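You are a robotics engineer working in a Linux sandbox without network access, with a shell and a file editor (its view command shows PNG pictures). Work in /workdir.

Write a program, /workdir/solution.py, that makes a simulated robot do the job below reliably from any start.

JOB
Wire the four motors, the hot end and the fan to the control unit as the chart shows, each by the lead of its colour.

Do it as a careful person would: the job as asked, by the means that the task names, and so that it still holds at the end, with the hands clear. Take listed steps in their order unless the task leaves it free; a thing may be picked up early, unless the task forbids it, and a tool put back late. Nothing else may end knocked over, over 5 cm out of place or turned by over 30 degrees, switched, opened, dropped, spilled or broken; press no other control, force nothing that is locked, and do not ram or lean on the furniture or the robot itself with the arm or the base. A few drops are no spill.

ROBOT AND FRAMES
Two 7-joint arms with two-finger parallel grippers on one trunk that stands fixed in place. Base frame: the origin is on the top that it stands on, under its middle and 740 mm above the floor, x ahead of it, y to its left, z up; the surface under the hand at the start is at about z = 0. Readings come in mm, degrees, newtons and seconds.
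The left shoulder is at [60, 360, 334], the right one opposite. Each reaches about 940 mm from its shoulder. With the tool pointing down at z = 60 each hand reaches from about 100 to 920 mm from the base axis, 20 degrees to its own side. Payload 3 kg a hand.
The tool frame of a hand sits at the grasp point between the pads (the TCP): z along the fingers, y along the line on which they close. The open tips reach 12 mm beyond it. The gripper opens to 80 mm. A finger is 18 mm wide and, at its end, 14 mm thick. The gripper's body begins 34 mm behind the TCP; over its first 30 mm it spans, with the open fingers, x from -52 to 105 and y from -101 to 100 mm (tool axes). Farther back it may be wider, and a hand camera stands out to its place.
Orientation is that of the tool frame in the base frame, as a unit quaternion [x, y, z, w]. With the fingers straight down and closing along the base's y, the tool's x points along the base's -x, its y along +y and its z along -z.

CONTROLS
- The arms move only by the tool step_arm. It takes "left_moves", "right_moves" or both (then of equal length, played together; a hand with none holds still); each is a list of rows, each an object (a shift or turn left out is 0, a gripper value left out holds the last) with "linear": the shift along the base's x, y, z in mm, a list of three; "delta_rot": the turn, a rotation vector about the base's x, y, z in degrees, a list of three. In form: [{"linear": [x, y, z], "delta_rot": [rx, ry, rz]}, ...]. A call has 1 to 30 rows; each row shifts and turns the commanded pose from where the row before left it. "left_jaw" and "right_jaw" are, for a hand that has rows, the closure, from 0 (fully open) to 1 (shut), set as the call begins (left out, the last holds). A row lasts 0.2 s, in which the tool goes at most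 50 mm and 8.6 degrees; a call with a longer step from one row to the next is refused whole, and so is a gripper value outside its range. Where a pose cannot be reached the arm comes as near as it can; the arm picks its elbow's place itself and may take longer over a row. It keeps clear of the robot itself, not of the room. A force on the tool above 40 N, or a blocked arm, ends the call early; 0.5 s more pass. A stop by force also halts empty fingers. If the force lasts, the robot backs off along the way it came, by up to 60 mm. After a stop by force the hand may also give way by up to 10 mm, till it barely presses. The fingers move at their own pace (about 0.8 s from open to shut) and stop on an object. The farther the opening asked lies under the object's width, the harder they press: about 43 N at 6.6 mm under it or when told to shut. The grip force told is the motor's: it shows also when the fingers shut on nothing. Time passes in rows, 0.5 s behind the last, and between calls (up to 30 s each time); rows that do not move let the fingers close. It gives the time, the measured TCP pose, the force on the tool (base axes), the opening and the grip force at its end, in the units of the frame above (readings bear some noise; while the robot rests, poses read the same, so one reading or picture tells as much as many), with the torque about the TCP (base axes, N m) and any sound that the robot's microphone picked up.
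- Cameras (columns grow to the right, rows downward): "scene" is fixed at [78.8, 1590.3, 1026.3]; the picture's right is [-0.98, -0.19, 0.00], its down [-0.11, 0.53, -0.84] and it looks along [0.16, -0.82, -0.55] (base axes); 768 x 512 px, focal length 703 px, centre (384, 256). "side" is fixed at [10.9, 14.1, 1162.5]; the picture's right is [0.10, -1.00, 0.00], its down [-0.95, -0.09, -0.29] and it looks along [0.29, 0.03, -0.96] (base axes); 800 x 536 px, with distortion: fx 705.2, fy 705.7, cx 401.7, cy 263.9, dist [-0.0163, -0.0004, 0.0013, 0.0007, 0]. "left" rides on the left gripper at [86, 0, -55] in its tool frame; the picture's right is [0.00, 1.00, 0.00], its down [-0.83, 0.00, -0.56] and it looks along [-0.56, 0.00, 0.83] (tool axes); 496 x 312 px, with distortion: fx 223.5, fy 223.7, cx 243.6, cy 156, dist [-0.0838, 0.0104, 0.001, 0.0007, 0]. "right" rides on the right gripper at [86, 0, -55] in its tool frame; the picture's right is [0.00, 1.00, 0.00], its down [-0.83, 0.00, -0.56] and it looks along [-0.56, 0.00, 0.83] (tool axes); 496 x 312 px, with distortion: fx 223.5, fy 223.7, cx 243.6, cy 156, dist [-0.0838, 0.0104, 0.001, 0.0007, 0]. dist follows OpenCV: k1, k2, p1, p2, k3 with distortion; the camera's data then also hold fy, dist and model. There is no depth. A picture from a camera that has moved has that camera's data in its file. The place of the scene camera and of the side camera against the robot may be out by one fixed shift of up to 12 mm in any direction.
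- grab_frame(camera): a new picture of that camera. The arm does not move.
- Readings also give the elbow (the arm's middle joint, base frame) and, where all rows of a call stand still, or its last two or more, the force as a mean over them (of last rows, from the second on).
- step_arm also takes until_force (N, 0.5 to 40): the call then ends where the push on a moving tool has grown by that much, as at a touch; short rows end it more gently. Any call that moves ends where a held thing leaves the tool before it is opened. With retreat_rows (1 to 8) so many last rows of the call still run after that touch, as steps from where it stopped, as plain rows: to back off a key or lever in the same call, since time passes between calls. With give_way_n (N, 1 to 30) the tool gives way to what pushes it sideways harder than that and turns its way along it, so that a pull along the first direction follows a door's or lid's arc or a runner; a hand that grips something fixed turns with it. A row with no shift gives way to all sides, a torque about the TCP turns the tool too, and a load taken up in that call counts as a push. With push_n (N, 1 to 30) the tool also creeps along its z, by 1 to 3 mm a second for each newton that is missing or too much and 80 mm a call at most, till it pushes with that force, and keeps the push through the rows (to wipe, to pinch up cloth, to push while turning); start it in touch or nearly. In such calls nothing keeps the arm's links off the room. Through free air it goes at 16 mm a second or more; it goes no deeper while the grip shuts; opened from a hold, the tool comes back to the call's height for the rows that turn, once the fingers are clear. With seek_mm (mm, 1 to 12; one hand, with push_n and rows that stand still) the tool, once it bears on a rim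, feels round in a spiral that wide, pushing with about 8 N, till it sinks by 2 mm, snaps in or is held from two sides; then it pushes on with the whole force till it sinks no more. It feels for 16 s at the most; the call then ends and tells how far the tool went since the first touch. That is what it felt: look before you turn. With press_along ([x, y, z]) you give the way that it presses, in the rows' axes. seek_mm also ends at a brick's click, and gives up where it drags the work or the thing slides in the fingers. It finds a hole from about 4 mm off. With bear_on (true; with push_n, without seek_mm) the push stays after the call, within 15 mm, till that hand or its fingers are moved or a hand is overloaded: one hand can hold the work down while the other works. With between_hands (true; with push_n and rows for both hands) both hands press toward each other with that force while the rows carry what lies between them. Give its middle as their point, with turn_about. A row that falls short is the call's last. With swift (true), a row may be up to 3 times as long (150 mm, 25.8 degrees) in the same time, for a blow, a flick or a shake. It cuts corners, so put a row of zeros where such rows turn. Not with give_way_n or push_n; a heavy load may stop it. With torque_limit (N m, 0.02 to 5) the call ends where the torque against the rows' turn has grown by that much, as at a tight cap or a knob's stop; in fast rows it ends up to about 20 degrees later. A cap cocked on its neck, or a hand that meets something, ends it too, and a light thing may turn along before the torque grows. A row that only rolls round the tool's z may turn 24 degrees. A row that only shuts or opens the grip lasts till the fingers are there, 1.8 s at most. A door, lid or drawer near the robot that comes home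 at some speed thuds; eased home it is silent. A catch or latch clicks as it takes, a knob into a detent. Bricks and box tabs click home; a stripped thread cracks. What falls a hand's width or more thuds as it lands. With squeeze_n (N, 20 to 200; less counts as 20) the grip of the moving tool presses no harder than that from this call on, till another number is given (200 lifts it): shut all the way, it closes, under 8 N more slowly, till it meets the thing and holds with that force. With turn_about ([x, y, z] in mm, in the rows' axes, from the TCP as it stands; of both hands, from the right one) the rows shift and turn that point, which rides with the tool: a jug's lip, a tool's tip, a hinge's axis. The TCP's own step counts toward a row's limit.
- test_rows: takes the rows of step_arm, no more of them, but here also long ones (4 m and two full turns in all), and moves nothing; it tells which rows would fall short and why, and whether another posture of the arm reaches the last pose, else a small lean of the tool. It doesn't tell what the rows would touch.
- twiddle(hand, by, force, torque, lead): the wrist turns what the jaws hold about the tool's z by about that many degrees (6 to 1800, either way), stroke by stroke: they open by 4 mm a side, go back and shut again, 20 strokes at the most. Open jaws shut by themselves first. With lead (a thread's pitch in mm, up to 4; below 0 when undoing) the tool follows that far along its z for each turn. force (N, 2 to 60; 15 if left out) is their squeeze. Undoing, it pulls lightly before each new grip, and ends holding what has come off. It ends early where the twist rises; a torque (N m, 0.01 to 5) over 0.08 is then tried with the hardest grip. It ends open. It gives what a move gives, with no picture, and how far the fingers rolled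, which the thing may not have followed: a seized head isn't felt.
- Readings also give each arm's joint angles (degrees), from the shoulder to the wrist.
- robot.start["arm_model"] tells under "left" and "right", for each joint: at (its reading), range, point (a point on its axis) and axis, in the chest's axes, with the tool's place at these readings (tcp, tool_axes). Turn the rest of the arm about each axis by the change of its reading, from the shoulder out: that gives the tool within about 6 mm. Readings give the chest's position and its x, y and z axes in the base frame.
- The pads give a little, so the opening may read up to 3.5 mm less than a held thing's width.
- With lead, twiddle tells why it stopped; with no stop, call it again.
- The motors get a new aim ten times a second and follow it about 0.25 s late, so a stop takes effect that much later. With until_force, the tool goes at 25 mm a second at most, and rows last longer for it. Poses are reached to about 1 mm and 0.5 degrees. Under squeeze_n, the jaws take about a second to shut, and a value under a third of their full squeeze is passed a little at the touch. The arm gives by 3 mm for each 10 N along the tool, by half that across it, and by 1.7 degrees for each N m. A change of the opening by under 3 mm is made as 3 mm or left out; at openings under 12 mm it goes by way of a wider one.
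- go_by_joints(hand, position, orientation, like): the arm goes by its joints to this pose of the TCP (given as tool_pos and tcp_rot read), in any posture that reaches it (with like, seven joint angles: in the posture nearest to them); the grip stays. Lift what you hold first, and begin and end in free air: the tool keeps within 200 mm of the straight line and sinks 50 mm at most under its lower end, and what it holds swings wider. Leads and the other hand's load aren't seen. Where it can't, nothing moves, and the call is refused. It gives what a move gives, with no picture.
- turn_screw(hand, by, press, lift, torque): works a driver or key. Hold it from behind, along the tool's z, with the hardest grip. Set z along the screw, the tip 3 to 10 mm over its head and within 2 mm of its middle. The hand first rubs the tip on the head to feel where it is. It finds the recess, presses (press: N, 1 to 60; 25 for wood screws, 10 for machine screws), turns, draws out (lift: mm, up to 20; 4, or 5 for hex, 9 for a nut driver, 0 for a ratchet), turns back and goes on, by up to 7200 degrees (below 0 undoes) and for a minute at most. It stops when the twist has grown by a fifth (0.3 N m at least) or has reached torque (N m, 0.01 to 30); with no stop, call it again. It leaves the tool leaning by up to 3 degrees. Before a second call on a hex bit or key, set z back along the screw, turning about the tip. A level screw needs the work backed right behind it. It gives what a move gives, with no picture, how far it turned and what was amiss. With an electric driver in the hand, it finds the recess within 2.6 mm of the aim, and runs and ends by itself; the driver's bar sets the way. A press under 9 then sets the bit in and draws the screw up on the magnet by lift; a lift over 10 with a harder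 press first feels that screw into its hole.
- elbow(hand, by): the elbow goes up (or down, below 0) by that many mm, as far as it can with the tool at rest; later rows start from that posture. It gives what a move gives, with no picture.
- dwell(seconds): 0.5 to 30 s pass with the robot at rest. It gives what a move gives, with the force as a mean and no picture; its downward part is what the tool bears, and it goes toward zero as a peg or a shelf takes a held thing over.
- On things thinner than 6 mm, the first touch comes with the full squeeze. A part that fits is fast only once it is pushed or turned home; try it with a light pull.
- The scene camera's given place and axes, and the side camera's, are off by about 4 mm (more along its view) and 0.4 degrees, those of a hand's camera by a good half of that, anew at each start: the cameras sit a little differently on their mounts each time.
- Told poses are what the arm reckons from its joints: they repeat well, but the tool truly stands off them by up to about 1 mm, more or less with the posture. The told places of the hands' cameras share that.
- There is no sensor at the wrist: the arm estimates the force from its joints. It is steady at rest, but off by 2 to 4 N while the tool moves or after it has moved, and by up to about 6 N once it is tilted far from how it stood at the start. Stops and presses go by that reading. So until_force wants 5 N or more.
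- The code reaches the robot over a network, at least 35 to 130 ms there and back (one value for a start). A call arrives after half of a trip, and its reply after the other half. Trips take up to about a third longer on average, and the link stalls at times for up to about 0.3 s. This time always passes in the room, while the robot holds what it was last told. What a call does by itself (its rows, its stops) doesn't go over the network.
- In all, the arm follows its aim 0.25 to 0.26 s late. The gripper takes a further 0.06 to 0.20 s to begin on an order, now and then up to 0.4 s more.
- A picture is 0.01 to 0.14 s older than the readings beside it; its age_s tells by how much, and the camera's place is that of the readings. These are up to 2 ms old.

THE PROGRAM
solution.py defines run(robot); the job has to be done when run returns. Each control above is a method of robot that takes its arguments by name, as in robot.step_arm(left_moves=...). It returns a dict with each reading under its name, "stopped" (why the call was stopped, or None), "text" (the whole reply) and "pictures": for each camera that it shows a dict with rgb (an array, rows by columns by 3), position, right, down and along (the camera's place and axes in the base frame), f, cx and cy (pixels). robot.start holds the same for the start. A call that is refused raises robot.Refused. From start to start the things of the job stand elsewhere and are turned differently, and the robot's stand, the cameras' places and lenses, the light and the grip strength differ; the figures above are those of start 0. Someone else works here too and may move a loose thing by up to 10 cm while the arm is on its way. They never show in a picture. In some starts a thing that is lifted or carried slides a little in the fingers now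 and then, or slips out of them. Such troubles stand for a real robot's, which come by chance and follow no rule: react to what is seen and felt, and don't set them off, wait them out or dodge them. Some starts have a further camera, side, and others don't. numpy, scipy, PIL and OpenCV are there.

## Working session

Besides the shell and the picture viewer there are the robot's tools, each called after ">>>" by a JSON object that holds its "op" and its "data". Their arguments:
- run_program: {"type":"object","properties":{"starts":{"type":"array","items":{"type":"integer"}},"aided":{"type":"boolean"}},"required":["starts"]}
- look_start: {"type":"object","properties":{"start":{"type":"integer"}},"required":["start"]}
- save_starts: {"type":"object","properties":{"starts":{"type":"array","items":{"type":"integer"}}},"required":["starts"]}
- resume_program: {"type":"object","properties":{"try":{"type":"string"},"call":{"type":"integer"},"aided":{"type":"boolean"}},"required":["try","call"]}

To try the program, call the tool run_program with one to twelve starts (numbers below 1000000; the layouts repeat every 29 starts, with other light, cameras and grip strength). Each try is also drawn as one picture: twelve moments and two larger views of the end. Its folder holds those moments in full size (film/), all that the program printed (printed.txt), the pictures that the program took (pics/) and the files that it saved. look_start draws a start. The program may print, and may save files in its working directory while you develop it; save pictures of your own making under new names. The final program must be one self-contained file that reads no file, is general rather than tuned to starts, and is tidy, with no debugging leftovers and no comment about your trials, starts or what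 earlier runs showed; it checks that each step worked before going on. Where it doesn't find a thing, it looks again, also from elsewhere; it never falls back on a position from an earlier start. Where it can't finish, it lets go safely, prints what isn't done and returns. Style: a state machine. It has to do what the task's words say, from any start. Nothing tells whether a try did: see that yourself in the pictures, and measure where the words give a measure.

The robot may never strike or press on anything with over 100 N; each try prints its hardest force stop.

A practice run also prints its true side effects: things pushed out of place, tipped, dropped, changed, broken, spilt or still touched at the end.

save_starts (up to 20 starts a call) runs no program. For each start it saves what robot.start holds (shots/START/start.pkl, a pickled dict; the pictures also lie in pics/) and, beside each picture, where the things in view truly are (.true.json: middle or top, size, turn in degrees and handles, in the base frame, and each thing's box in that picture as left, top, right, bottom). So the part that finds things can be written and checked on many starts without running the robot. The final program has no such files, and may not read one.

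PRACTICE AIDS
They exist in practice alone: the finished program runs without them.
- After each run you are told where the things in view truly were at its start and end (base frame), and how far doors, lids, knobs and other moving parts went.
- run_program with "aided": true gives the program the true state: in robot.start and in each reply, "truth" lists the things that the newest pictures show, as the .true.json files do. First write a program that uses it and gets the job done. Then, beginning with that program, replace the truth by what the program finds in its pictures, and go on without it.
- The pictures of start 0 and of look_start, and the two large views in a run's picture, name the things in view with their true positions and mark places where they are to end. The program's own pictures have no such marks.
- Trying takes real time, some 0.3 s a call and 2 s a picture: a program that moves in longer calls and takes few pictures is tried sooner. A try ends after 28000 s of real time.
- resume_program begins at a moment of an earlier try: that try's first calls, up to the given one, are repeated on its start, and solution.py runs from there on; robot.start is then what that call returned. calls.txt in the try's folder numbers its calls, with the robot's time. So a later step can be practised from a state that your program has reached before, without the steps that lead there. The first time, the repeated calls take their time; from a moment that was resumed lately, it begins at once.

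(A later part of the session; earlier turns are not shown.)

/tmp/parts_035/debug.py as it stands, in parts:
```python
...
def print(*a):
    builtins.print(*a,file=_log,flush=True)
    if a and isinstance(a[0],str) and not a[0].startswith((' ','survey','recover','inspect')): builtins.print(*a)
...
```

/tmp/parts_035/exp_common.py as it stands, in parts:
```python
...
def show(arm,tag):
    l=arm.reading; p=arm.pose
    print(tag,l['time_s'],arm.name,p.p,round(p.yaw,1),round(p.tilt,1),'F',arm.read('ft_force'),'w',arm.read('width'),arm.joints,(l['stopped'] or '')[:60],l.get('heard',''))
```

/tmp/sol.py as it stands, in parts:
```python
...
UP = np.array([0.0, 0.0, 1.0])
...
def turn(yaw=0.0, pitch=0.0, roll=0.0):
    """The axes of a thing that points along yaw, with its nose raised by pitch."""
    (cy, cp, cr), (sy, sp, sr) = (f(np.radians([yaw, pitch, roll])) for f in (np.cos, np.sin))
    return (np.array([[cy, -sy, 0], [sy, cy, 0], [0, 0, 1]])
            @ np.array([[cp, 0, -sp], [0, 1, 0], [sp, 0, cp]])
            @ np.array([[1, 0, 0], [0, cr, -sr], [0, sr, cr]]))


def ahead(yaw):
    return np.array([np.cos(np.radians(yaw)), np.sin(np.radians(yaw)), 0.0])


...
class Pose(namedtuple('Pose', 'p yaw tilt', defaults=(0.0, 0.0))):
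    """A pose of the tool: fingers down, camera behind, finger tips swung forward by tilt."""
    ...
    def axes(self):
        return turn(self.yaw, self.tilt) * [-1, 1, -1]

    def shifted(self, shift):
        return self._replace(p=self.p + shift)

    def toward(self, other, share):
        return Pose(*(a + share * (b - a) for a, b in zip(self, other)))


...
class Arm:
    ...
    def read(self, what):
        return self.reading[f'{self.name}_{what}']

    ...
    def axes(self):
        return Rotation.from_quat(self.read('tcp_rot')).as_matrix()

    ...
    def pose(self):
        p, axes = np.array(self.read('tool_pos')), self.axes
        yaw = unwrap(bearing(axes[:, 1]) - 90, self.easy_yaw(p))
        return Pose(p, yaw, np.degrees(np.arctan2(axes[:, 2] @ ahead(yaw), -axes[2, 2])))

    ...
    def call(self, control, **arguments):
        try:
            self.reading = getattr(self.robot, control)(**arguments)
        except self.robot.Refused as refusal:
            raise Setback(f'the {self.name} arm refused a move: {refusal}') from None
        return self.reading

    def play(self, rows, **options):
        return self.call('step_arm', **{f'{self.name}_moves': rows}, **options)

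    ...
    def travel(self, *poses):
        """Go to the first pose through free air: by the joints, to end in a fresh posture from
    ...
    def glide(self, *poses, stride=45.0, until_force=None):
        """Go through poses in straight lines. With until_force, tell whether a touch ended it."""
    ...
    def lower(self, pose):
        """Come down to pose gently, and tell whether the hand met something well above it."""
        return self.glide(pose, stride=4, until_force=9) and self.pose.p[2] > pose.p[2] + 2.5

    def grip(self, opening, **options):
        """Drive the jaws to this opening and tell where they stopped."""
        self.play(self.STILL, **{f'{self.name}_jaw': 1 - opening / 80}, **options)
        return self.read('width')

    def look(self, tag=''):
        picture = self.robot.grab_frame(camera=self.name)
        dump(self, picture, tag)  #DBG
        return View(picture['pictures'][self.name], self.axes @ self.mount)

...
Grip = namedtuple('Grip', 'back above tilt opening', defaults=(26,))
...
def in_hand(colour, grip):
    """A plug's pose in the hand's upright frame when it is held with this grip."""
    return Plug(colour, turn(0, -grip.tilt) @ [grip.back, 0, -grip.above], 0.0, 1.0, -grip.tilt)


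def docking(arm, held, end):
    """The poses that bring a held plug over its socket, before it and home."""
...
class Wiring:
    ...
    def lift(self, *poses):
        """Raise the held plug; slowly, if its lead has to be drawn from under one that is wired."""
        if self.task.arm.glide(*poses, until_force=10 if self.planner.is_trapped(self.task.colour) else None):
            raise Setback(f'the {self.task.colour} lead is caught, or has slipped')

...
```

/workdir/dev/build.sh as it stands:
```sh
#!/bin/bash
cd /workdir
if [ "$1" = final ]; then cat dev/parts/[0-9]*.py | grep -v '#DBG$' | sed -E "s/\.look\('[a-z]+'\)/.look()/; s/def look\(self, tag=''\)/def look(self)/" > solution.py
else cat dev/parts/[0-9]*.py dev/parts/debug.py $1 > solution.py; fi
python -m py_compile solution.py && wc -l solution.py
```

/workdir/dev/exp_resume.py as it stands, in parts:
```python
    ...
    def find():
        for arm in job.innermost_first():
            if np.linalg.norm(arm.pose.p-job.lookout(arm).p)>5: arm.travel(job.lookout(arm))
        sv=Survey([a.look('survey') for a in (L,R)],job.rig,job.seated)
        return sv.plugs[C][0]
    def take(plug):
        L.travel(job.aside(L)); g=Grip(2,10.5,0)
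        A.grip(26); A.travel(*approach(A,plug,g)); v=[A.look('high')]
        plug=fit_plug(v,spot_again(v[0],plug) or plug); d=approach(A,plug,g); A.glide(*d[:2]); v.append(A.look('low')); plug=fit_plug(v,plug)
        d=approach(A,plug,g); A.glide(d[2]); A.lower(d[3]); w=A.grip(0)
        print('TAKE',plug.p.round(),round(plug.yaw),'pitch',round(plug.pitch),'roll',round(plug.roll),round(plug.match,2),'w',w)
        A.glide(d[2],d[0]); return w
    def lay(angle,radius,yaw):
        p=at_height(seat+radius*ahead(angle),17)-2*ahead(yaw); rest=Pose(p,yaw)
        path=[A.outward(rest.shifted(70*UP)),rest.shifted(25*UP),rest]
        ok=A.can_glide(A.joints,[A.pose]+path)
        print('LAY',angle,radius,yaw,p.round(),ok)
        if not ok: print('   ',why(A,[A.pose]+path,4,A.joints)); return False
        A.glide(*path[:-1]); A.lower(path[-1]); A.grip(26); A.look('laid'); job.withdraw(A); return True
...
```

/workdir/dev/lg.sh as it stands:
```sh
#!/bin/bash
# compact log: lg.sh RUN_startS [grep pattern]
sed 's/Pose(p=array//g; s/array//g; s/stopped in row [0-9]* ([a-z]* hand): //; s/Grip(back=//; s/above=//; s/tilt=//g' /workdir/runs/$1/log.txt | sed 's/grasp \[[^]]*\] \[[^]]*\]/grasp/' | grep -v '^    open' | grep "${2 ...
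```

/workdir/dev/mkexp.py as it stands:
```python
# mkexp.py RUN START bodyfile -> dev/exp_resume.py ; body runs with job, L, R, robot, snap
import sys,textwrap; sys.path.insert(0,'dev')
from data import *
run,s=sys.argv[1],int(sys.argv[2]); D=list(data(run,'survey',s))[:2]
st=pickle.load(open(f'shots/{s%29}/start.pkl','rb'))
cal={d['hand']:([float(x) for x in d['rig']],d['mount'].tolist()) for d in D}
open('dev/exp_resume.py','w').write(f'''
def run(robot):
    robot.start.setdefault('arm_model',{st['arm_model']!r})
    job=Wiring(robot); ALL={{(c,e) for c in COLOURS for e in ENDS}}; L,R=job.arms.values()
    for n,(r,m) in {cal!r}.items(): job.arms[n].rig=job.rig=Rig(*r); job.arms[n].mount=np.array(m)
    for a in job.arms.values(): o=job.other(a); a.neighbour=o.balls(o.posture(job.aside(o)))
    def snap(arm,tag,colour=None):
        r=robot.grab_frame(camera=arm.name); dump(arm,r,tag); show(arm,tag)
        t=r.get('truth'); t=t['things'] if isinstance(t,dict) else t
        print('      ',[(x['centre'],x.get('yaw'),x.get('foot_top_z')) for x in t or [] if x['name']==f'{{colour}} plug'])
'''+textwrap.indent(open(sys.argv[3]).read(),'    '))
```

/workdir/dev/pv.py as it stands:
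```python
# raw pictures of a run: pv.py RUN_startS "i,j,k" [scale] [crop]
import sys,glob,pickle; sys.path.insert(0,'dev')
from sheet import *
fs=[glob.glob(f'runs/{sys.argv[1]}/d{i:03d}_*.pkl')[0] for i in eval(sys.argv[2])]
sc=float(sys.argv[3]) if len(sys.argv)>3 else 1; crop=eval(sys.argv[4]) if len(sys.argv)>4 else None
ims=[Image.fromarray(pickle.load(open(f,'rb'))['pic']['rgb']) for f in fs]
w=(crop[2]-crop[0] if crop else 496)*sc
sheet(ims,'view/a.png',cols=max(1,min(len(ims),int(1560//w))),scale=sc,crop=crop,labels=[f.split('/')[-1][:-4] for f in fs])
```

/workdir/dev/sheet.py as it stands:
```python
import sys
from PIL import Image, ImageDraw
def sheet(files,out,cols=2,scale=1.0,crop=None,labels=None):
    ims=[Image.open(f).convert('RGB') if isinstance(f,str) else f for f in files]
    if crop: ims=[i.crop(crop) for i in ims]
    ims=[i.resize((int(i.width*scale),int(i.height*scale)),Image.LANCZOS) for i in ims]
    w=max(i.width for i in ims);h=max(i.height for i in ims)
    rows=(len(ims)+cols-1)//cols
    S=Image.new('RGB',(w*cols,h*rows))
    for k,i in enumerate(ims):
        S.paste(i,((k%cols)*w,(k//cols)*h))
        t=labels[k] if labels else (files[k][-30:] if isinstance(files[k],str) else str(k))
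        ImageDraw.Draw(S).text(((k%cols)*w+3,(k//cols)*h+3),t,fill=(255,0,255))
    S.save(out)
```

>>> {"op": "resume_program", "data": {"try": "041_start339", "call": 111, "aided": true}}

```text
start 339: the program ran to its end; ended at 378 s after 105 calls; force stops 0; side effects: rig purple lead b is still touched; picture: runs/046_start339/film.png
truly, at the start (base frame, mm): red lead middle [302.0, 361.0, 3.0]; red plug middle [234.0, 191.0, 6.0], turned 158.0 degrees; red plug middle [369.0, 531.0, 6.0], turned -22.0 degrees; green lead middle [371.0, 225.0, 3.0]; green plug middle [396.0, 46.0, 6.0], turned -177.0 degrees; green plug middle [302.0, 391.0, 6.0], turned 31.0 degrees; blue lead middle [351.0, 237.0, 4.0]; blue plug middle [316.0, 59.0, 6.0], turned 171.0 degrees; blue plug middle [365.0, 418.0, 6.0], turned 5.0 degrees; yellow lead middle [223.0, -228.0, 3.0]; yellow plug middle [239.0, -410.0, 6.0], turned -175.0 degrees; yellow plug middle [208.0, -46.0, 6.0], turned 5.0 degrees; orange lead middle [289.0, -220.0, 3.0]; orange plug middle [279.0, -403.0, 6.0], turned 177.0 degrees; orange plug middle [299.0, -37.0, 6.0], turned -3.0 degrees; purple lead middle [440.0, -210.0, 3.0]
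truly, at the end (base frame, mm): red lead middle [302.0, 361.0, 3.0]; red plug middle [234.0, 191.0, 6.0], turned 158.0 degrees; red plug middle [369.0, 531.0, 6.0], turned -22.0 degrees; green lead middle [318.0, 217.0, 3.0]; green plug middle [286.0, 39.0, 6.0], turned 172.0 degrees; green plug middle [302.0, 391.0, 6.0], turned 31.0 degrees; blue lead middle [315.0, 233.0, 4.0]; blue plug middle [270.0, 57.0, 6.0], turned 173.0 degrees; blue plug middle [365.0, 408.0, 6.0], turned -11.0 degrees; yellow lead middle [223.0, -228.0, 3.0]; yellow plug middle [239.0, -410.0, 6.0], turned -175.0 degrees; yellow plug middle [208.0, -46.0, 6.0], turned 5.0 degrees; orange lead middle [386.0, -137.0, 23.0]; orange plug middle [454.0, -9.0, 36.0], turned -88.0 degrees; orange plug middle [454.0, -270.0, 36.0], turned -90.0 degrees; purple lead middle [337.0, 5.0, 68.0]
TAKE [248.  86.   8.] 165 pitch -1 roll 0 0.58 w 10.4
taut True 376.0 [2.3, -2.6, -3.0] None
WAIT [2.4, -2.7, -2.8] 10.4 None
LAY 110 310 100 [349. 179.  17.] True
TAKE [354. 183.  10.] 101 pitch 3 roll 4 0.37 w 10.0
taut True 379.0 [4.1, -4.2, -3.7] None
WAIT [4.1, -4.1, -3.7] 10.0 None
LAY 110 310 100 [349. 179.  17.] True
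TAKE [353. 183.   9.] 101 pitch 4 roll 4 0.38 w 10.4
taut True 377.0 [2.8, -2.5, -2.5] None
WAIT [2.8, -2.5, -2.5] 10.4 None
LAY 110 310 100 [349. 179.  17.] True
TAKE [355. 184.   7.] 100 pitch 5 roll 5 0.37 w 16.6
taut True 385.0 [7.5, -6.5, -5.7] None
WAIT [7.4, -6.2, -6.0] 10.4 None
LAY 127 310 110 [269. 135.  17.] True
TAKE [260. 160.   8.] 116 pitch 0 roll 3 0.4 w 17.0
```

```bash
cd /workdir; python dev/pv.py 046_start339 "4,6,8,9,11,13,14,16,18,19,21,23" 0.78
```

```text
(no output)
```

View /workdir/view/a.png

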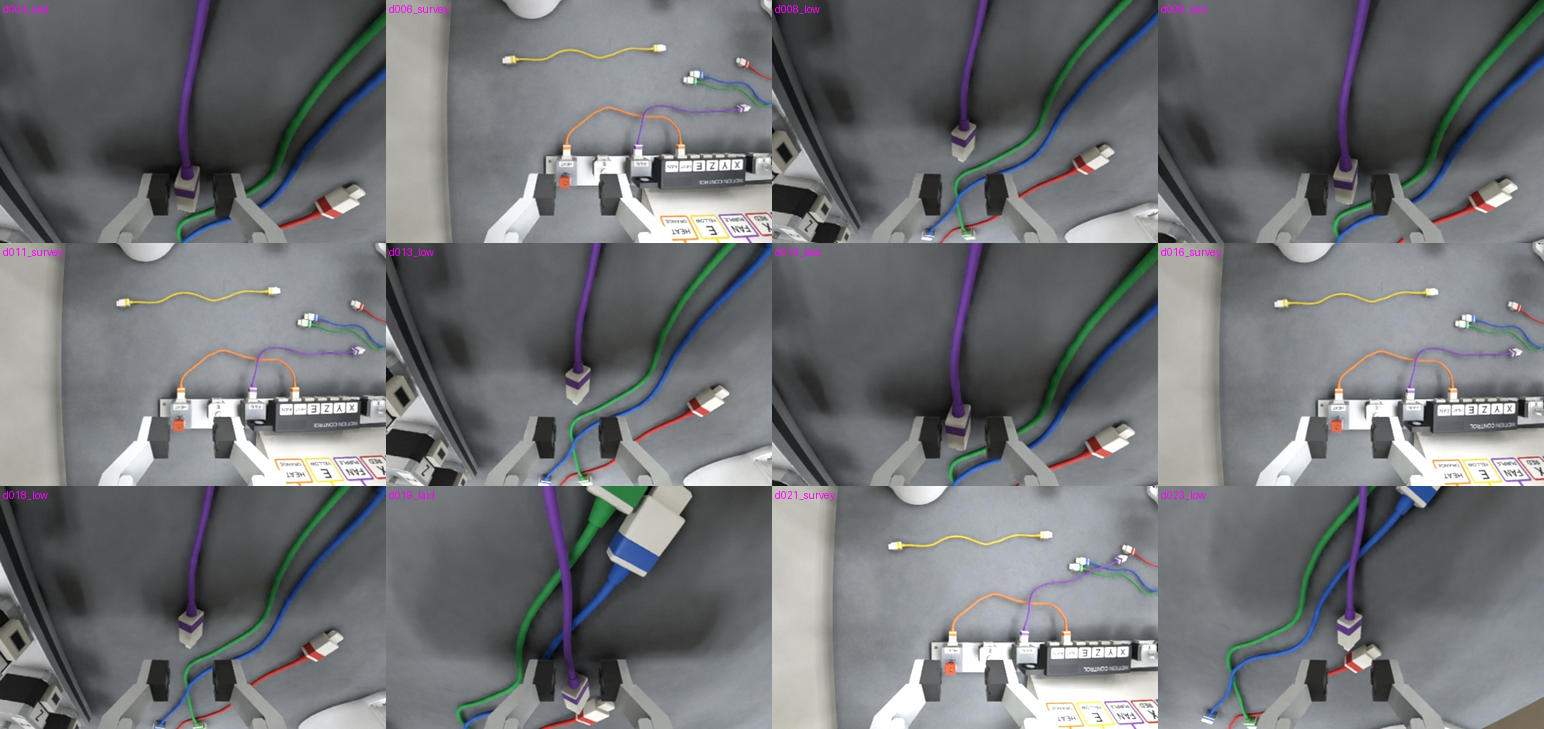

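```bash
cd /workdir; cat >> /tmp/head.py <<'E'
def stretch(force=6):
    way=turn(140,25)@[1,0,0]
    near=Pose(seat+320*way+8*UP,140,15); far=near.shifted(110*way)
    A.glide(near,stride=30)
    hit=A.glide(far,stride=2,until_force=force)
    A.glide(near)
def air(by,z,wait=0):
    p=Pose(np.array([352.,170,110]),100); A.glide(p); ax=ahead(100)
    def roll(by):
        n=int(abs(by)/7.5)+1; A.play([{'delta_rot':(ax*by/n).tolist()}]*n)
    roll(by)
    A.play([{'linear':[0,0,(z-110)/20]}]*20,until_force=9); print('AIR',by,z,A.read('tool_pos'),A.reading['stopped'])
    A.grip(28); A.look('open')
    back=-A.axes[:,2]*30
    A.play([{'linear':(back/3+[0,0,5]).tolist()}]*3); A.play([{'linear':[0,0,20]}]*3); roll(-by)
    A.look('left')
    if wait: A.call('dwell',seconds=wait); A.call('dwell',seconds=wait); A.look('waited')
E
cat /tmp/head.py > /tmp/body.py; cat >> /tmp/body.py <<'E'
w=take(find()); stretch()
for v in ((0,17,30),(0,60),(25,22),(-25,22),(45,58),(-45,58)):
    try:
        if 13.5<w<16: break
        air(*v); w=take(find())
    except Setback as e: print('SB',e); break
E
python dev/mkexp.py 041 339 /tmp/body.py && dev/build.sh dev/exp_resume.py
```

```text
1504 solution.py
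```

>>> {"op": "resume_program", "data": {"try": "041_start339", "call": 111, "aided": true}}

```text
start 339: the program ran to its end; ended at 461 s after 156 calls; force stops 0; side effects: rig purple lead b is still touched; picture: runs/047_start339/film.png
truly, at the start (base frame, mm): red lead middle [302.0, 361.0, 3.0]; red plug middle [234.0, 191.0, 6.0], turned 158.0 degrees; red plug middle [369.0, 531.0, 6.0], turned -22.0 degrees; green lead middle [371.0, 225.0, 3.0]; green plug middle [396.0, 46.0, 6.0], turned -177.0 degrees; green plug middle [302.0, 391.0, 6.0], turned 31.0 degrees; blue lead middle [351.0, 237.0, 4.0]; blue plug middle [316.0, 59.0, 6.0], turned 171.0 degrees; blue plug middle [365.0, 418.0, 6.0], turned 5.0 degrees; yellow lead middle [223.0, -228.0, 3.0]; yellow plug middle [239.0, -410.0, 6.0], turned -175.0 degrees; yellow plug middle [208.0, -46.0, 6.0], turned 5.0 degrees; orange lead middle [289.0, -220.0, 3.0]; orange plug middle [279.0, -403.0, 6.0], turned 177.0 degrees; orange plug middle [299.0, -37.0, 6.0], turned -3.0 degrees; purple lead middle [440.0, -210.0, 3.0]
truly, at the end (base frame, mm): red lead middle [302.0, 361.0, 3.0]; red plug middle [234.0, 191.0, 6.0], turned 158.0 degrees; red plug middle [369.0, 531.0, 6.0], turned -22.0 degrees; green lead middle [318.0, 217.0, 3.0]; green plug middle [286.0, 39.0, 6.0], turned 173.0 degrees; green plug middle [302.0, 391.0, 6.0], turned 31.0 degrees; blue lead middle [315.0, 233.0, 4.0]; blue plug middle [271.0, 57.0, 6.0], turned 174.0 degrees; blue plug middle [365.0, 408.0, 6.0], turned -10.0 degrees; yellow lead middle [223.0, -228.0, 3.0]; yellow plug middle [239.0, -410.0, 6.0], turned -175.0 degrees; yellow plug middle [208.0, -46.0, 6.0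], turned 5.0 degrees; orange lead middle [386.0, -137.0, 23.0]; orange plug middle [454.0, -9.0, 36.0], turned -88.0 degrees; orange plug middle [454.0, -270.0, 36.0], turned -90.0 degrees; purple lead middle [385.0, 17.0, 63.0]
TAKE [248.  86.   8.] 165 pitch -1 roll 0 0.58 w 10.4
AIR 0 17 [351.9, 169.1, 17.8] stopped in row 20 (right hand): the force on the tool changed by as much as was asked; the commanded pose now lies on the row's line, as far along as the tool got
TAKE [357. 176.   9.] 99 pitch 4 roll 3 0.37 w 10.4
AIR 0 60 [352.3, 170.5, 60.1] None
TAKE [355. 184.  10.] 101 pitch 2 roll 9 0.39 w 10.4
AIR 25 22 [350.9, 170.9, 33.1] stopped in row 19 (right hand): the force on the tool changed by as much as was asked; the commanded pose now lies on the row's line, as far along as the tool got
TAKE [345. 177.  10.] 103 pitch 3 roll 4 0.38 w 10.4
AIR -25 22 [353.1, 169.6, 22.3] None
TAKE [367. 177.  10.] 98 pitch 2 roll 3 0.37 w 10.4
AIR 45 58 [350.7, 170.8, 77.9] stopped in row 15 (right hand): the force on the tool changed by as much as was asked; the commanded pose now lies on the row's line, as far along as the tool got
TAKE [327. 181.  11.] 111 pitch 3 roll 3 0.38 w 10.4
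AIR -45 58 [352.1, 170.7, 58.1] None
TAKE [369. 187.  10.] 103 pitch 2 roll 14 0.42 w 10.4
```

```bash
cd /workdir; ls runs/047_start339 | grep -v survey | tr '\n' ' '; python dev/pv.py 047_start339 "4,5,6,10,11,16,17,22,23,28,29,34,35,40" 1.3 "(140,120,360,312)"
```

```text
calls.txt d002_high.pkl d003_low.pkl d004_open.pkl d005_left.pkl d006_waited.pkl d009_high.pkl d010_low.pkl d011_open.pkl d012_left.pkl d015_high.pkl d016_low.pkl d017_open.pkl d018_left.pkl d021_high.pkl d022_low.pkl d023_open.pkl d024_left.pkl d027_high.pkl d028_low.pkl d029_open.pkl d030_left.pkl d033_high.pkl d034_low.pkl d035_open.pkl d036_left.pkl d039_high.pkl d040_low.pkl film film.png log.txt pics printed.txt solution.py 
```

View /workdir/view/a.png

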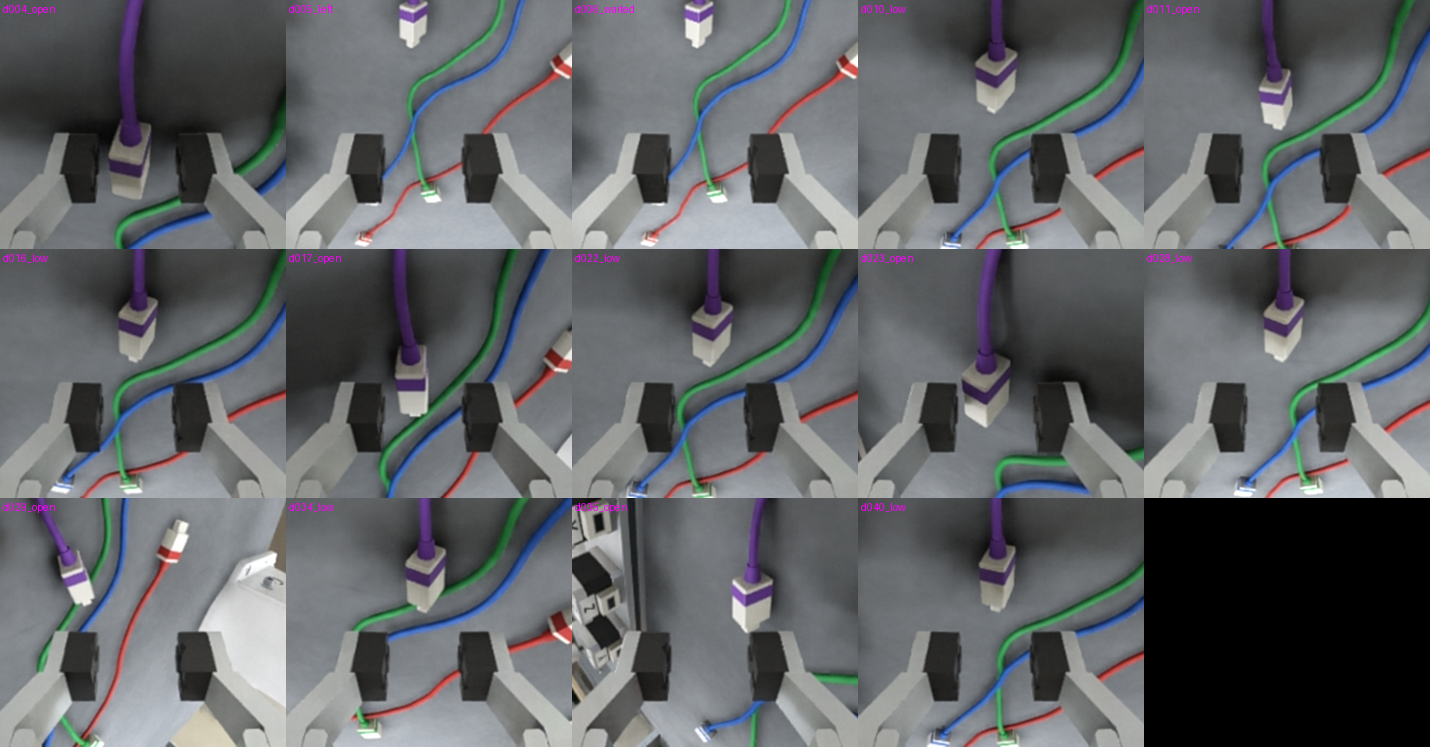

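```bash
cd /workdir; cat >> /tmp/head.py <<'E'
def wring(by,wait=1):
    way=turn(140,25)@[1,0,0]
    near=Pose(seat+320*way+8*UP,140,20); far=near.shifted(110*way)
    A.glide(near,stride=30)
    hit=A.glide(far,stride=2,until_force=6); p=A.pose.p; ax=(p-8*UP-seat)/np.linalg.norm(p-8*UP-seat)
    def roll(by):
        n=int(abs(by)/7.5)+1; A.play([{'delta_rot':(ax*by/n).tolist()}]*n)
    roll(by); A.call('dwell',seconds=wait); print('WRING',by,A.read('ft_force'),A.reading['stopped'],A.reading.get('heard'),A.joints,A.read('elbow')); A.look('wrung')
    A.play([{'linear':(-ax*20).tolist()}]*5); roll(-by)
E
cat /tmp/head.py > /tmp/body.py; cat >> /tmp/body.py <<'E'
w=take(find())
for v in ((-80,),(80,),(-80,30),(80,30)):
    try:
        if 13.5<w<16: break
        wring(*v); lay(110,310,100); w=take(find())
    except Setback as e: print('SB',e); break
E
python dev/mkexp.py 041 339 /tmp/body.py && dev/build.sh dev/exp_resume.py
```

```text
1513 solution.py
```

>>> {"op": "resume_program", "data": {"try": "041_start339", "call": 111, "aided": true}}

```text
start 339: the program ran to its end; ended at 228 s after 20 calls; force stops 0; side effects: rig purple lead b is still touched; picture: runs/048_start339/film.png
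truly, at the start (base frame, mm): red lead middle [302.0, 361.0, 3.0]; red plug middle [234.0, 191.0, 6.0], turned 158.0 degrees; red plug middle [369.0, 531.0, 6.0], turned -22.0 degrees; green lead middle [371.0, 225.0, 3.0]; green plug middle [396.0, 46.0, 6.0], turned -177.0 degrees; green plug middle [302.0, 391.0, 6.0], turned 31.0 degrees; blue lead middle [351.0, 237.0, 4.0]; blue plug middle [316.0, 59.0, 6.0], turned 171.0 degrees; blue plug middle [365.0, 418.0, 6.0], turned 5.0 degrees; yellow lead middle [223.0, -228.0, 3.0]; yellow plug middle [239.0, -410.0, 6.0], turned -175.0 degrees; yellow plug middle [208.0, -46.0, 6.0], turned 5.0 degrees; orange lead middle [289.0, -220.0, 3.0]; orange plug middle [279.0, -403.0, 6.0], turned 177.0 degrees; orange plug middle [299.0, -37.0, 6.0], turned -3.0 degrees; purple lead middle [440.0, -210.0, 3.0]
truly, at the end (base frame, mm): red lead middle [302.0, 361.0, 3.0]; red plug middle [234.0, 191.0, 6.0], turned 158.0 degrees; red plug middle [369.0, 531.0, 6.0], turned -22.0 degrees; green lead middle [318.0, 217.0, 3.0]; green plug middle [286.0, 39.0, 6.0], turned 173.0 degrees; green plug middle [302.0, 391.0, 6.0], turned 31.0 degrees; blue lead middle [315.0, 233.0, 4.0]; blue plug middle [271.0, 57.0, 6.0], turned 174.0 degrees; blue plug middle [365.0, 408.0, 6.0], turned -10.0 degrees; yellow lead middle [223.0, -228.0, 3.0]; yellow plug middle [239.0, -410.0, 6.0], turned -175.0 degrees; yellow plug middle [208.0, -46.0, 6.0], turned 5.0 degrees; orange lead middle [386.0, -137.0, 23.0]; orange plug middle [454.0, -9.0, 36.0], turned -88.0 degrees; orange plug middle [454.0, -270.0, 36.0], turned -90.0 degrees; purple lead middle [355.0, -25.0, 58.0]
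TAKE [247.  86.   8.] 165 pitch -1 roll 1 0.58 w 10.4
WRING -80 [1.2, -3.7, -0.5] None None [  -4.7  -57.3   97.2  147.3  160.1   22.  -160.8] [-204.1, -256.0, 496.0]
LAY 110 310 100 [349. 179.  17.] True
SB the right arm refused a move: row 1 steps farther than a row can; nothing moved
```

```bash
cd /workdir; cat /tmp/head.py > /tmp/body.py; cat >> /tmp/body.py <<'E'
w=take(find())
for v in ((65,),(65,30),(-45,),(-45,30)):
    try:
        if 13.5<w<16: break
        wring(*v); lay(110,310,100); w=take(find())
    except Setback as e: print('SB',e); break
E
python dev/mkexp.py 041 339 /tmp/body.py && dev/build.sh dev/exp_resume.py
```

```text
1513 solution.py
```

>>> {"op": "resume_program", "data": {"try": "041_start339", "call": 111, "aided": true}}

```text
start 339: the program ran to its end; ended at 439 s after 116 calls; force stops 0; side effects: rig purple lead b is still touched; picture: runs/049_start339/film.png
truly, at the start (base frame, mm): red lead middle [302.0, 361.0, 3.0]; red plug middle [234.0, 191.0, 6.0], turned 158.0 degrees; red plug middle [369.0, 531.0, 6.0], turned -22.0 degrees; green lead middle [371.0, 225.0, 3.0]; green plug middle [396.0, 46.0, 6.0], turned -177.0 degrees; green plug middle [302.0, 391.0, 6.0], turned 31.0 degrees; blue lead middle [351.0, 237.0, 4.0]; blue plug middle [316.0, 59.0, 6.0], turned 171.0 degrees; blue plug middle [365.0, 418.0, 6.0], turned 5.0 degrees; yellow lead middle [223.0, -228.0, 3.0]; yellow plug middle [239.0, -410.0, 6.0], turned -175.0 degrees; yellow plug middle [208.0, -46.0, 6.0], turned 5.0 degrees; orange lead middle [289.0, -220.0, 3.0]; orange plug middle [279.0, -403.0, 6.0], turned 177.0 degrees; orange plug middle [299.0, -37.0, 6.0], turned -3.0 degrees; purple lead middle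 [440.0, -210.0, 3.0]
truly, at the end (base frame, mm): red lead middle [302.0, 361.0, 3.0]; red plug middle [234.0, 191.0, 6.0], turned 158.0 degrees; red plug middle [369.0, 531.0, 6.0], turned -22.0 degrees; green lead middle [318.0, 217.0, 3.0]; green plug middle [286.0, 39.0, 6.0], turned 173.0 degrees; green plug middle [302.0, 391.0, 6.0], turned 31.0 degrees; blue lead middle [315.0, 233.0, 4.0]; blue plug middle [271.0, 57.0, 6.0], turned 174.0 degrees; blue plug middle [365.0, 408.0, 6.0], turned -10.0 degrees; yellow lead middle [223.0, -228.0, 3.0]; yellow plug middle [239.0, -410.0, 6.0], turned -175.0 degrees; yellow plug middle [208.0, -46.0, 6.0], turned 5.0 degrees; orange lead middle [386.0, -137.0, 23.0]; orange plug middle [454.0, -9.0, 36.0], turned -88.0 degrees; orange plug middle [454.0, -270.0, 36.0], turned -90.0 degrees; purple lead middle [373.0, 16.0, 65.0]
TAKE [248.  86.   8.] 165 pitch -1 roll 1 0.58 w 10.4
WRING 65 [3.3, -1.5, -3.6] None None [ 54.9  38.1  11.6  90.5  16.5 112.6 -92.9] [194.8, -139.1, 532.8]
LAY 110 310 100 [349. 179.  17.] True
TAKE [356. 185.   8.] 100 pitch 0 roll 3 0.38 w 17.8
WRING 65 [3.1, -1.5, -3.5] None None [ 44.7  40.4  24.5  90.2  11.3 112.1 -88. ] [222.1, -151.0, 526.0]
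LAY 110 310 100 [349. 179.  17.] True
TAKE [350. 183.   7.] 104 pitch -2 roll -20 0.43 w 18.1
WRING -45 [1.7, -3.3, -0.2] None None [  -6.   -48.1   94.   148.   133.8   25.1 -147.6] [-168.9, -253.1, 541.0]
LAY 110 310 100 [349. 179.  17.] True
TAKE [348. 183.   8.] 103 pitch -1 roll -18 0.46 w 18.1
WRING -45 [1.6, -2.5, -0.5] None None [  -6.2  -45.9   93.9  147.6  133.8   23.7 -149. ] [-161.1, -253.0, 550.0]
LAY 110 310 100 [349. 179.  17.] True
TAKE [348. 182.   8.] 104 pitch -1 roll -16 0.45 w 18.1
```

```bash
cd /workdir; python dev/pv.py 049_start339 "$(ls runs/049_start339 | grep '_low\|_wrung' | cut -c2-4 | sed 's/^0*//' | tr '\n' ',')" 0.7
```

```text
(no output)
```

View /workdir/view/a.png

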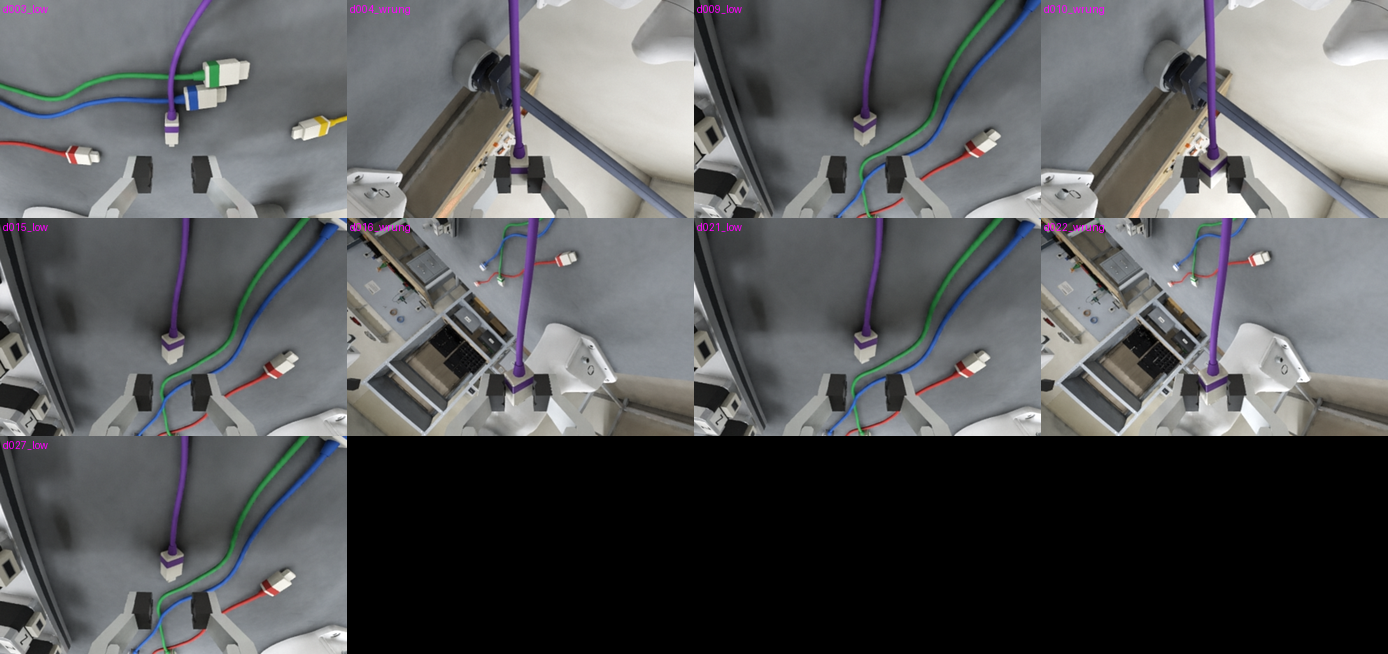

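```bash
cd /workdir; cat /tmp/head.py > /tmp/body.py; cat >> /tmp/body.py <<'E'
def via():
    A.glide(Pose(np.array([260.,20,130]),150))
w=take(find()); stretch()
for v in ((158,295,165),(150,280,120),(140,270,80),(128,270,70),(118,330,118)):
    try:
        via()
        if lay(*v): w=take(find())
    except Setback as e: print('SB',e); break
E
python dev/mkexp.py 041 339 /tmp/body.py && dev/build.sh dev/exp_resume.py
```

```text
1515 solution.py
```

>>> {"op": "resume_program", "data": {"try": "041_start339", "call": 111, "aided": true}}

```text
start 339: the program ran to its end; ended at 263 s after 47 calls; force stops 0; side effects: none; picture: runs/050_start339/film.png
truly, at the start (base frame, mm): red lead middle [302.0, 361.0, 3.0]; red plug middle [234.0, 191.0, 6.0], turned 158.0 degrees; red plug middle [369.0, 531.0, 6.0], turned -22.0 degrees; green lead middle [371.0, 225.0, 3.0]; green plug middle [396.0, 46.0, 6.0], turned -177.0 degrees; green plug middle [302.0, 391.0, 6.0], turned 31.0 degrees; blue lead middle [351.0, 237.0, 4.0]; blue plug middle [316.0, 59.0, 6.0], turned 171.0 degrees; blue plug middle [365.0, 418.0, 6.0], turned 5.0 degrees; yellow lead middle [223.0, -228.0, 3.0]; yellow plug middle [239.0, -410.0, 6.0], turned -175.0 degrees; yellow plug middle [208.0, -46.0, 6.0], turned 5.0 degrees; orange lead middle [289.0, -220.0, 3.0]; orange plug middle [279.0, -403.0, 6.0], turned 177.0 degrees; orange plug middle [299.0, -37.0, 6.0], turned -3.0 degrees; purple lead middle [440.0, -210.0, 3.0]
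truly, at the end (base frame, mm): red lead middle [302.0, 361.0, 3.0]; red plug middle [234.0, 191.0, 6.0], turned 158.0 degrees; red plug middle [369.0, 531.0, 6.0], turned -22.0 degrees; green lead middle [318.0, 217.0, 3.0]; green plug middle [286.0, 39.0, 6.0], turned 173.0 degrees; green plug middle [302.0, 391.0, 6.0], turned 31.0 degrees; blue lead middle [315.0, 233.0, 4.0]; blue plug middle [271.0, 57.0, 6.0], turned 174.0 degrees; blue plug middle [365.0, 408.0, 6.0], turned -10.0 degrees; yellow lead middle [223.0, -228.0, 3.0]; yellow plug middle [239.0, -410.0, 6.0], turned -175.0 degrees; yellow plug middle [208.0, -46.0, 6.0], turned 5.0 degrees; orange lead middle [386.0, -137.0, 23.0]; orange plug middle [454.0, -9.0, 36.0], turned -88.0 degrees; orange plug middle [454.0, -270.0, 36.0], turned -90.0 degrees; purple lead middle [308.0, -22.0, 13.0]
TAKE [248.  86.   8.] 165 pitch -1 roll 0 0.58 w 10.4
LAY 158 295 165 [183.  -1.  17.] True
TAKE [168.   7.  10.] -155 pitch 2 roll 3 0.41 w 10.4
LAY 150 280 120 [213.  28.  17.] True
SB the right arm did not arrive: out of reach
```

```bash
cd /workdir; python dev/pv.py 050_start339 "$(ls runs/050_start339 | grep '_low' | cut -c2-4 | sed 's/^0*//' | awk 'NR>1{printf "%d,%d,",$1-2,$1}')" 0.78
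```

```text
(no output)
```

View /workdir/view/a.png

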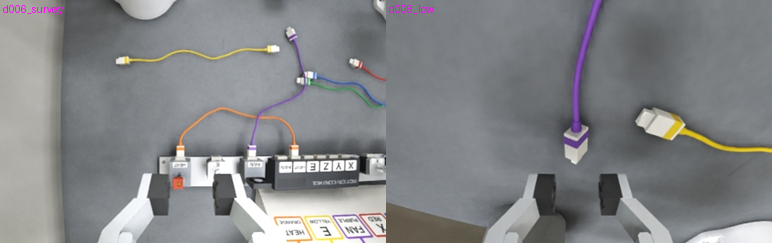

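```bash
cd /workdir; grep -n 'grab_frame' runs/041_start339/calls.txt | sed -n '22,26p'; cat > /tmp/body.py <<'E'
job.seated={('orange','device'),('orange','unit')}
def watch(tag):
    L.look(tag); show(R,tag)
def carry():
    arm, path = job.task.arm, job.task.path
    print('path',[(p.p.round(),round(p.yaw)) for p in path])
    L.travel(Pose(np.array([400.,260,330]),-90,35))
    watch('start'); a=arm.pose
    for k in range(1,7):
        job.lift(a.toward(path[0],k/6)); watch('up')
    arm.glide(path[1]); arm.call('dwell', seconds=1.5); watch('hang')
    for p in path[2:]+docking(arm, job.held, job.task.end)[:2]:
        arm.glide(p, stride=30); watch('lay')
    return None
job.carry=carry
s=job.survey
while s: s=s()
E
python dev/mkexp.py 041 339 /tmp/body.py && dev/build.sh dev/exp_resume.py
```

```text
79:79 122.3 s grab_frame
86:86 135.0 s grab_frame
87:87 135.2 s grab_frame
91:91 143.6 s grab_frame
93:93 145.8 s grab_frame
1477 solution.py
```

```bash
cd /workdir; sed -i 's/\[400.,260,330\]),-90,35/[470.,370,300]),-100,42/' /tmp/body.py; python dev/mkexp.py 041 339 /tmp/body.py && dev/build.sh dev/exp_resume.py
```

```text
1477 solution.py
```

>>> {"op": "resume_program", "data": {"try": "041_start339", "call": 85, "aided": true}}

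```text
start 339: the program ran to its end; ended at 190 s after 40 calls; force stops 0; side effects: rig purple lead a is still touched; picture: runs/051_start339/film.png
truly, at the start (base frame, mm): red lead middle [302.0, 361.0, 3.0]; red plug middle [234.0, 191.0, 6.0], turned 158.0 degrees; red plug middle [369.0, 531.0, 6.0], turned -22.0 degrees; green lead middle [371.0, 225.0, 3.0]; green plug middle [396.0, 46.0, 6.0], turned -177.0 degrees; green plug middle [302.0, 391.0, 6.0], turned 31.0 degrees; blue lead middle [351.0, 237.0, 4.0]; blue plug middle [316.0, 59.0, 6.0], turned 171.0 degrees; blue plug middle [365.0, 418.0, 6.0], turned 5.0 degrees; yellow lead middle [223.0, -228.0, 3.0]; yellow plug middle [239.0, -410.0, 6.0], turned -175.0 degrees; yellow plug middle [208.0, -46.0, 6.0], turned 5.0 degrees; orange lead middle [289.0, -220.0, 3.0]; orange plug middle [279.0, -403.0, 6.0], turned 177.0 degrees; orange plug middle [299.0, -37.0, 6.0], turned -3.0 degrees; purple lead middle [440.0, -210.0, 3.0]
truly, at the end (base frame, mm): red lead middle [302.0, 361.0, 3.0]; red plug middle [234.0, 191.0, 6.0], turned 158.0 degrees; red plug middle [369.0, 531.0, 6.0], turned -22.0 degrees; green lead middle [318.0, 217.0, 3.0]; green plug middle [288.0, 39.0, 6.0], turned 174.0 degrees; green plug middle [302.0, 391.0, 6.0], turned 31.0 degrees; blue lead middle [315.0, 233.0, 4.0]; blue plug middle [272.0, 57.0, 6.0], turned 175.0 degrees; blue plug middle [365.0, 408.0, 6.0], turned -10.0 degrees; yellow lead middle [223.0, -228.0, 3.0]; yellow plug middle [239.0, -410.0, 6.0], turned -175.0 degrees; yellow plug middle [208.0, -46.0, 6.0], turned 5.0 degrees; orange lead middle [386.0, -137.0, 23.0]; orange plug middle [454.0, -9.0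, 36.0], turned -88.0 degrees; orange plug middle [454.0, -270.0, 36.0], turned -90.0 degrees; purple lead middle [343.0, -36.0, 19.0]
path [(array([ 461., -204.,  450.]), -74), (array([274.,  57., 450.]), -32), (array([289.,  44., 340.]), -35), (array([355., -18., 270.]), -43), (array([421., -79., 160.]), -43)]
```

```bash
cd /workdir; dev/lg.sh 051_start339 'up \|hang\|lay \|path\|start\|plan' 200; python dev/pv.py 051_start339 "$(ls runs/051_start339 | grep '_up\|_hang\|_lay' | cut -c2-4 | sed 's/^0*//' | tr '\n' ',')" 1.5 "(110,0,370,220)"
```

```text
  plan right purple device 41 (([ 435., -396.]), -90.0) 9, 10.3, 9, opening=26)
path [(([ 461., -204.,  450.]), -74), (([274.,  57., 450.]), -32), (([289.,  44., 340.]), -35), (([355., -18., 270.]), -43), (([421., -79., 160.]), -43)]
    start [ 434.3 -383.3  125.9] -91.8 8.3 F [-0.6, -0.3, -2.7] w 15.2  
    up [ 438.8 -353.4  179.4] -88.7 7.1 F [0.2, -0.9, -1.2] w 15.2  
    up [ 442.6 -323.4  234.1] -85.6 5.3 F [-0.4, -1.1, -2.3] w 15.2  
    up [ 448.  -293.2  287.9] -83.2 4.5 F [-0.6, -1.7, -1.5] w 15.2  
    up [ 452.  -264.1  341.7] -79.2 2.3 F [0.2, -1.1, -1.7] w 15.2  
    up [ 456.4 -233.5  395.9] -76.8 1.8 F [0.4, -1.2, -1.0] w 15.2  
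    up [ 460.9 -204.2  450.9] -73.9 -0.2 F [-0.4, -0.7, -1.0] w 15.2  
    hang [274.5  57.6 449.5] -32.3 0.4 F [-1.0, -1.9, -0.6] w 15.2  
    lay [288.3  44.3 340.6] -34.3 -0.4 F [-0.4, -0.7, 0.2] w 15.2  
    lay [355.  -18.  269.4] -42.9 -0.1 F [0.1, 0.4, -0.8] w 15.2  
    lay [420.9 -79.1 159.4] -43.3 0.1 F [0.0, 1.0, 0.4] w 15.2  
    lay [ 420.6 -110.8  101.7] 0.5 12.1 F [-1.4, -1.0, 0.4] w 15.2  
    lay [ 422.3 -111.1   46. ] -0.3 11.8 F [1.2, -1.0, 0.0] w 15.2  
```

View /workdir/view/a.png

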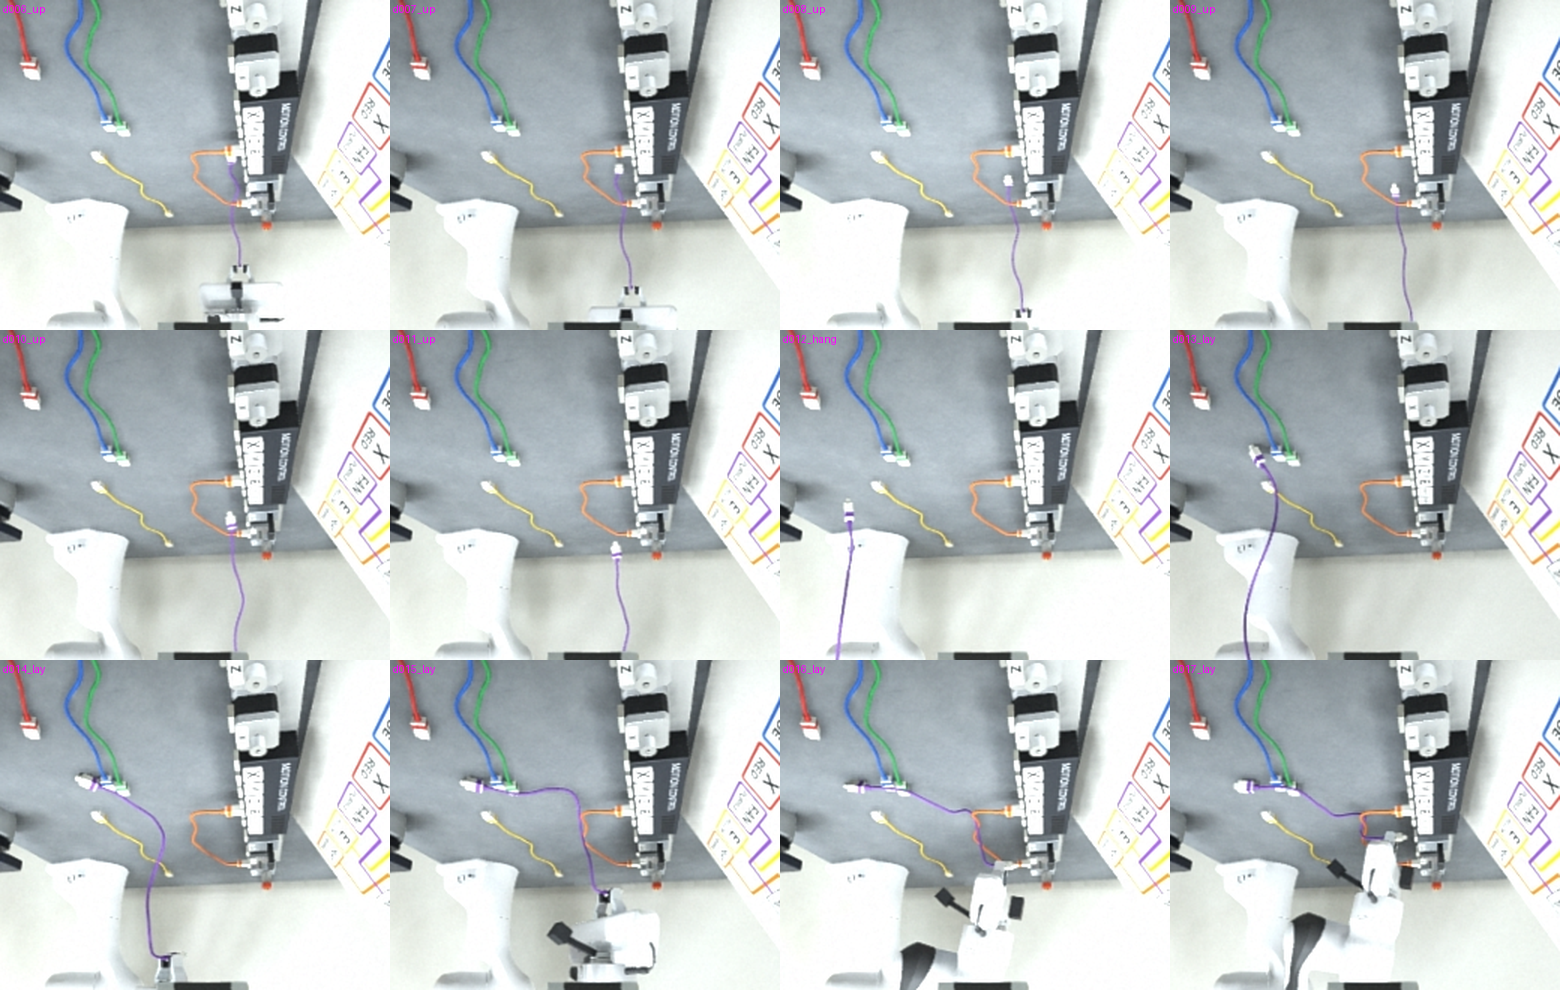

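```bash
cd /workdir; cat /tmp/head.py > /tmp/body.py; cat >> /tmp/body.py <<'E'
L.travel(Pose(np.array([470.,370,300]),-100,42))
grip=Grip(8,10.3,12,21); held=in_hand(C,grip); _,before,home=docking(R,held,'device')
R.grip(21); R.travel(home.shifted(110*UP),home); R.glide(home.shifted(18*UP)); R.lower(home); print(R.grip(0))
R.glide(before,stride=1.5); R.glide(before.shifted(100*UP),Pose(np.array([340.,-30,300]),-32),Pose(np.array([274.,57,450]),-32))
R.call('dwell',seconds=2); L.look('hang')
for yaw in (-77,13,58):
    R.glide(Pose(np.array([274.,57,450]),yaw)); R.call('dwell',seconds=2); L.look('hang')
L.glide(Pose(np.array([470.,370,330]),-115,62))
for yaw in (58,13,-32,-77):
    R.glide(Pose(np.array([274.,57,450]),yaw)); R.call('dwell',seconds=2); L.look('hang')
E
python dev/mkexp.py 041 339 /tmp/body.py && dev/build.sh dev/exp_resume.py
```

```text
1517 solution.py
```

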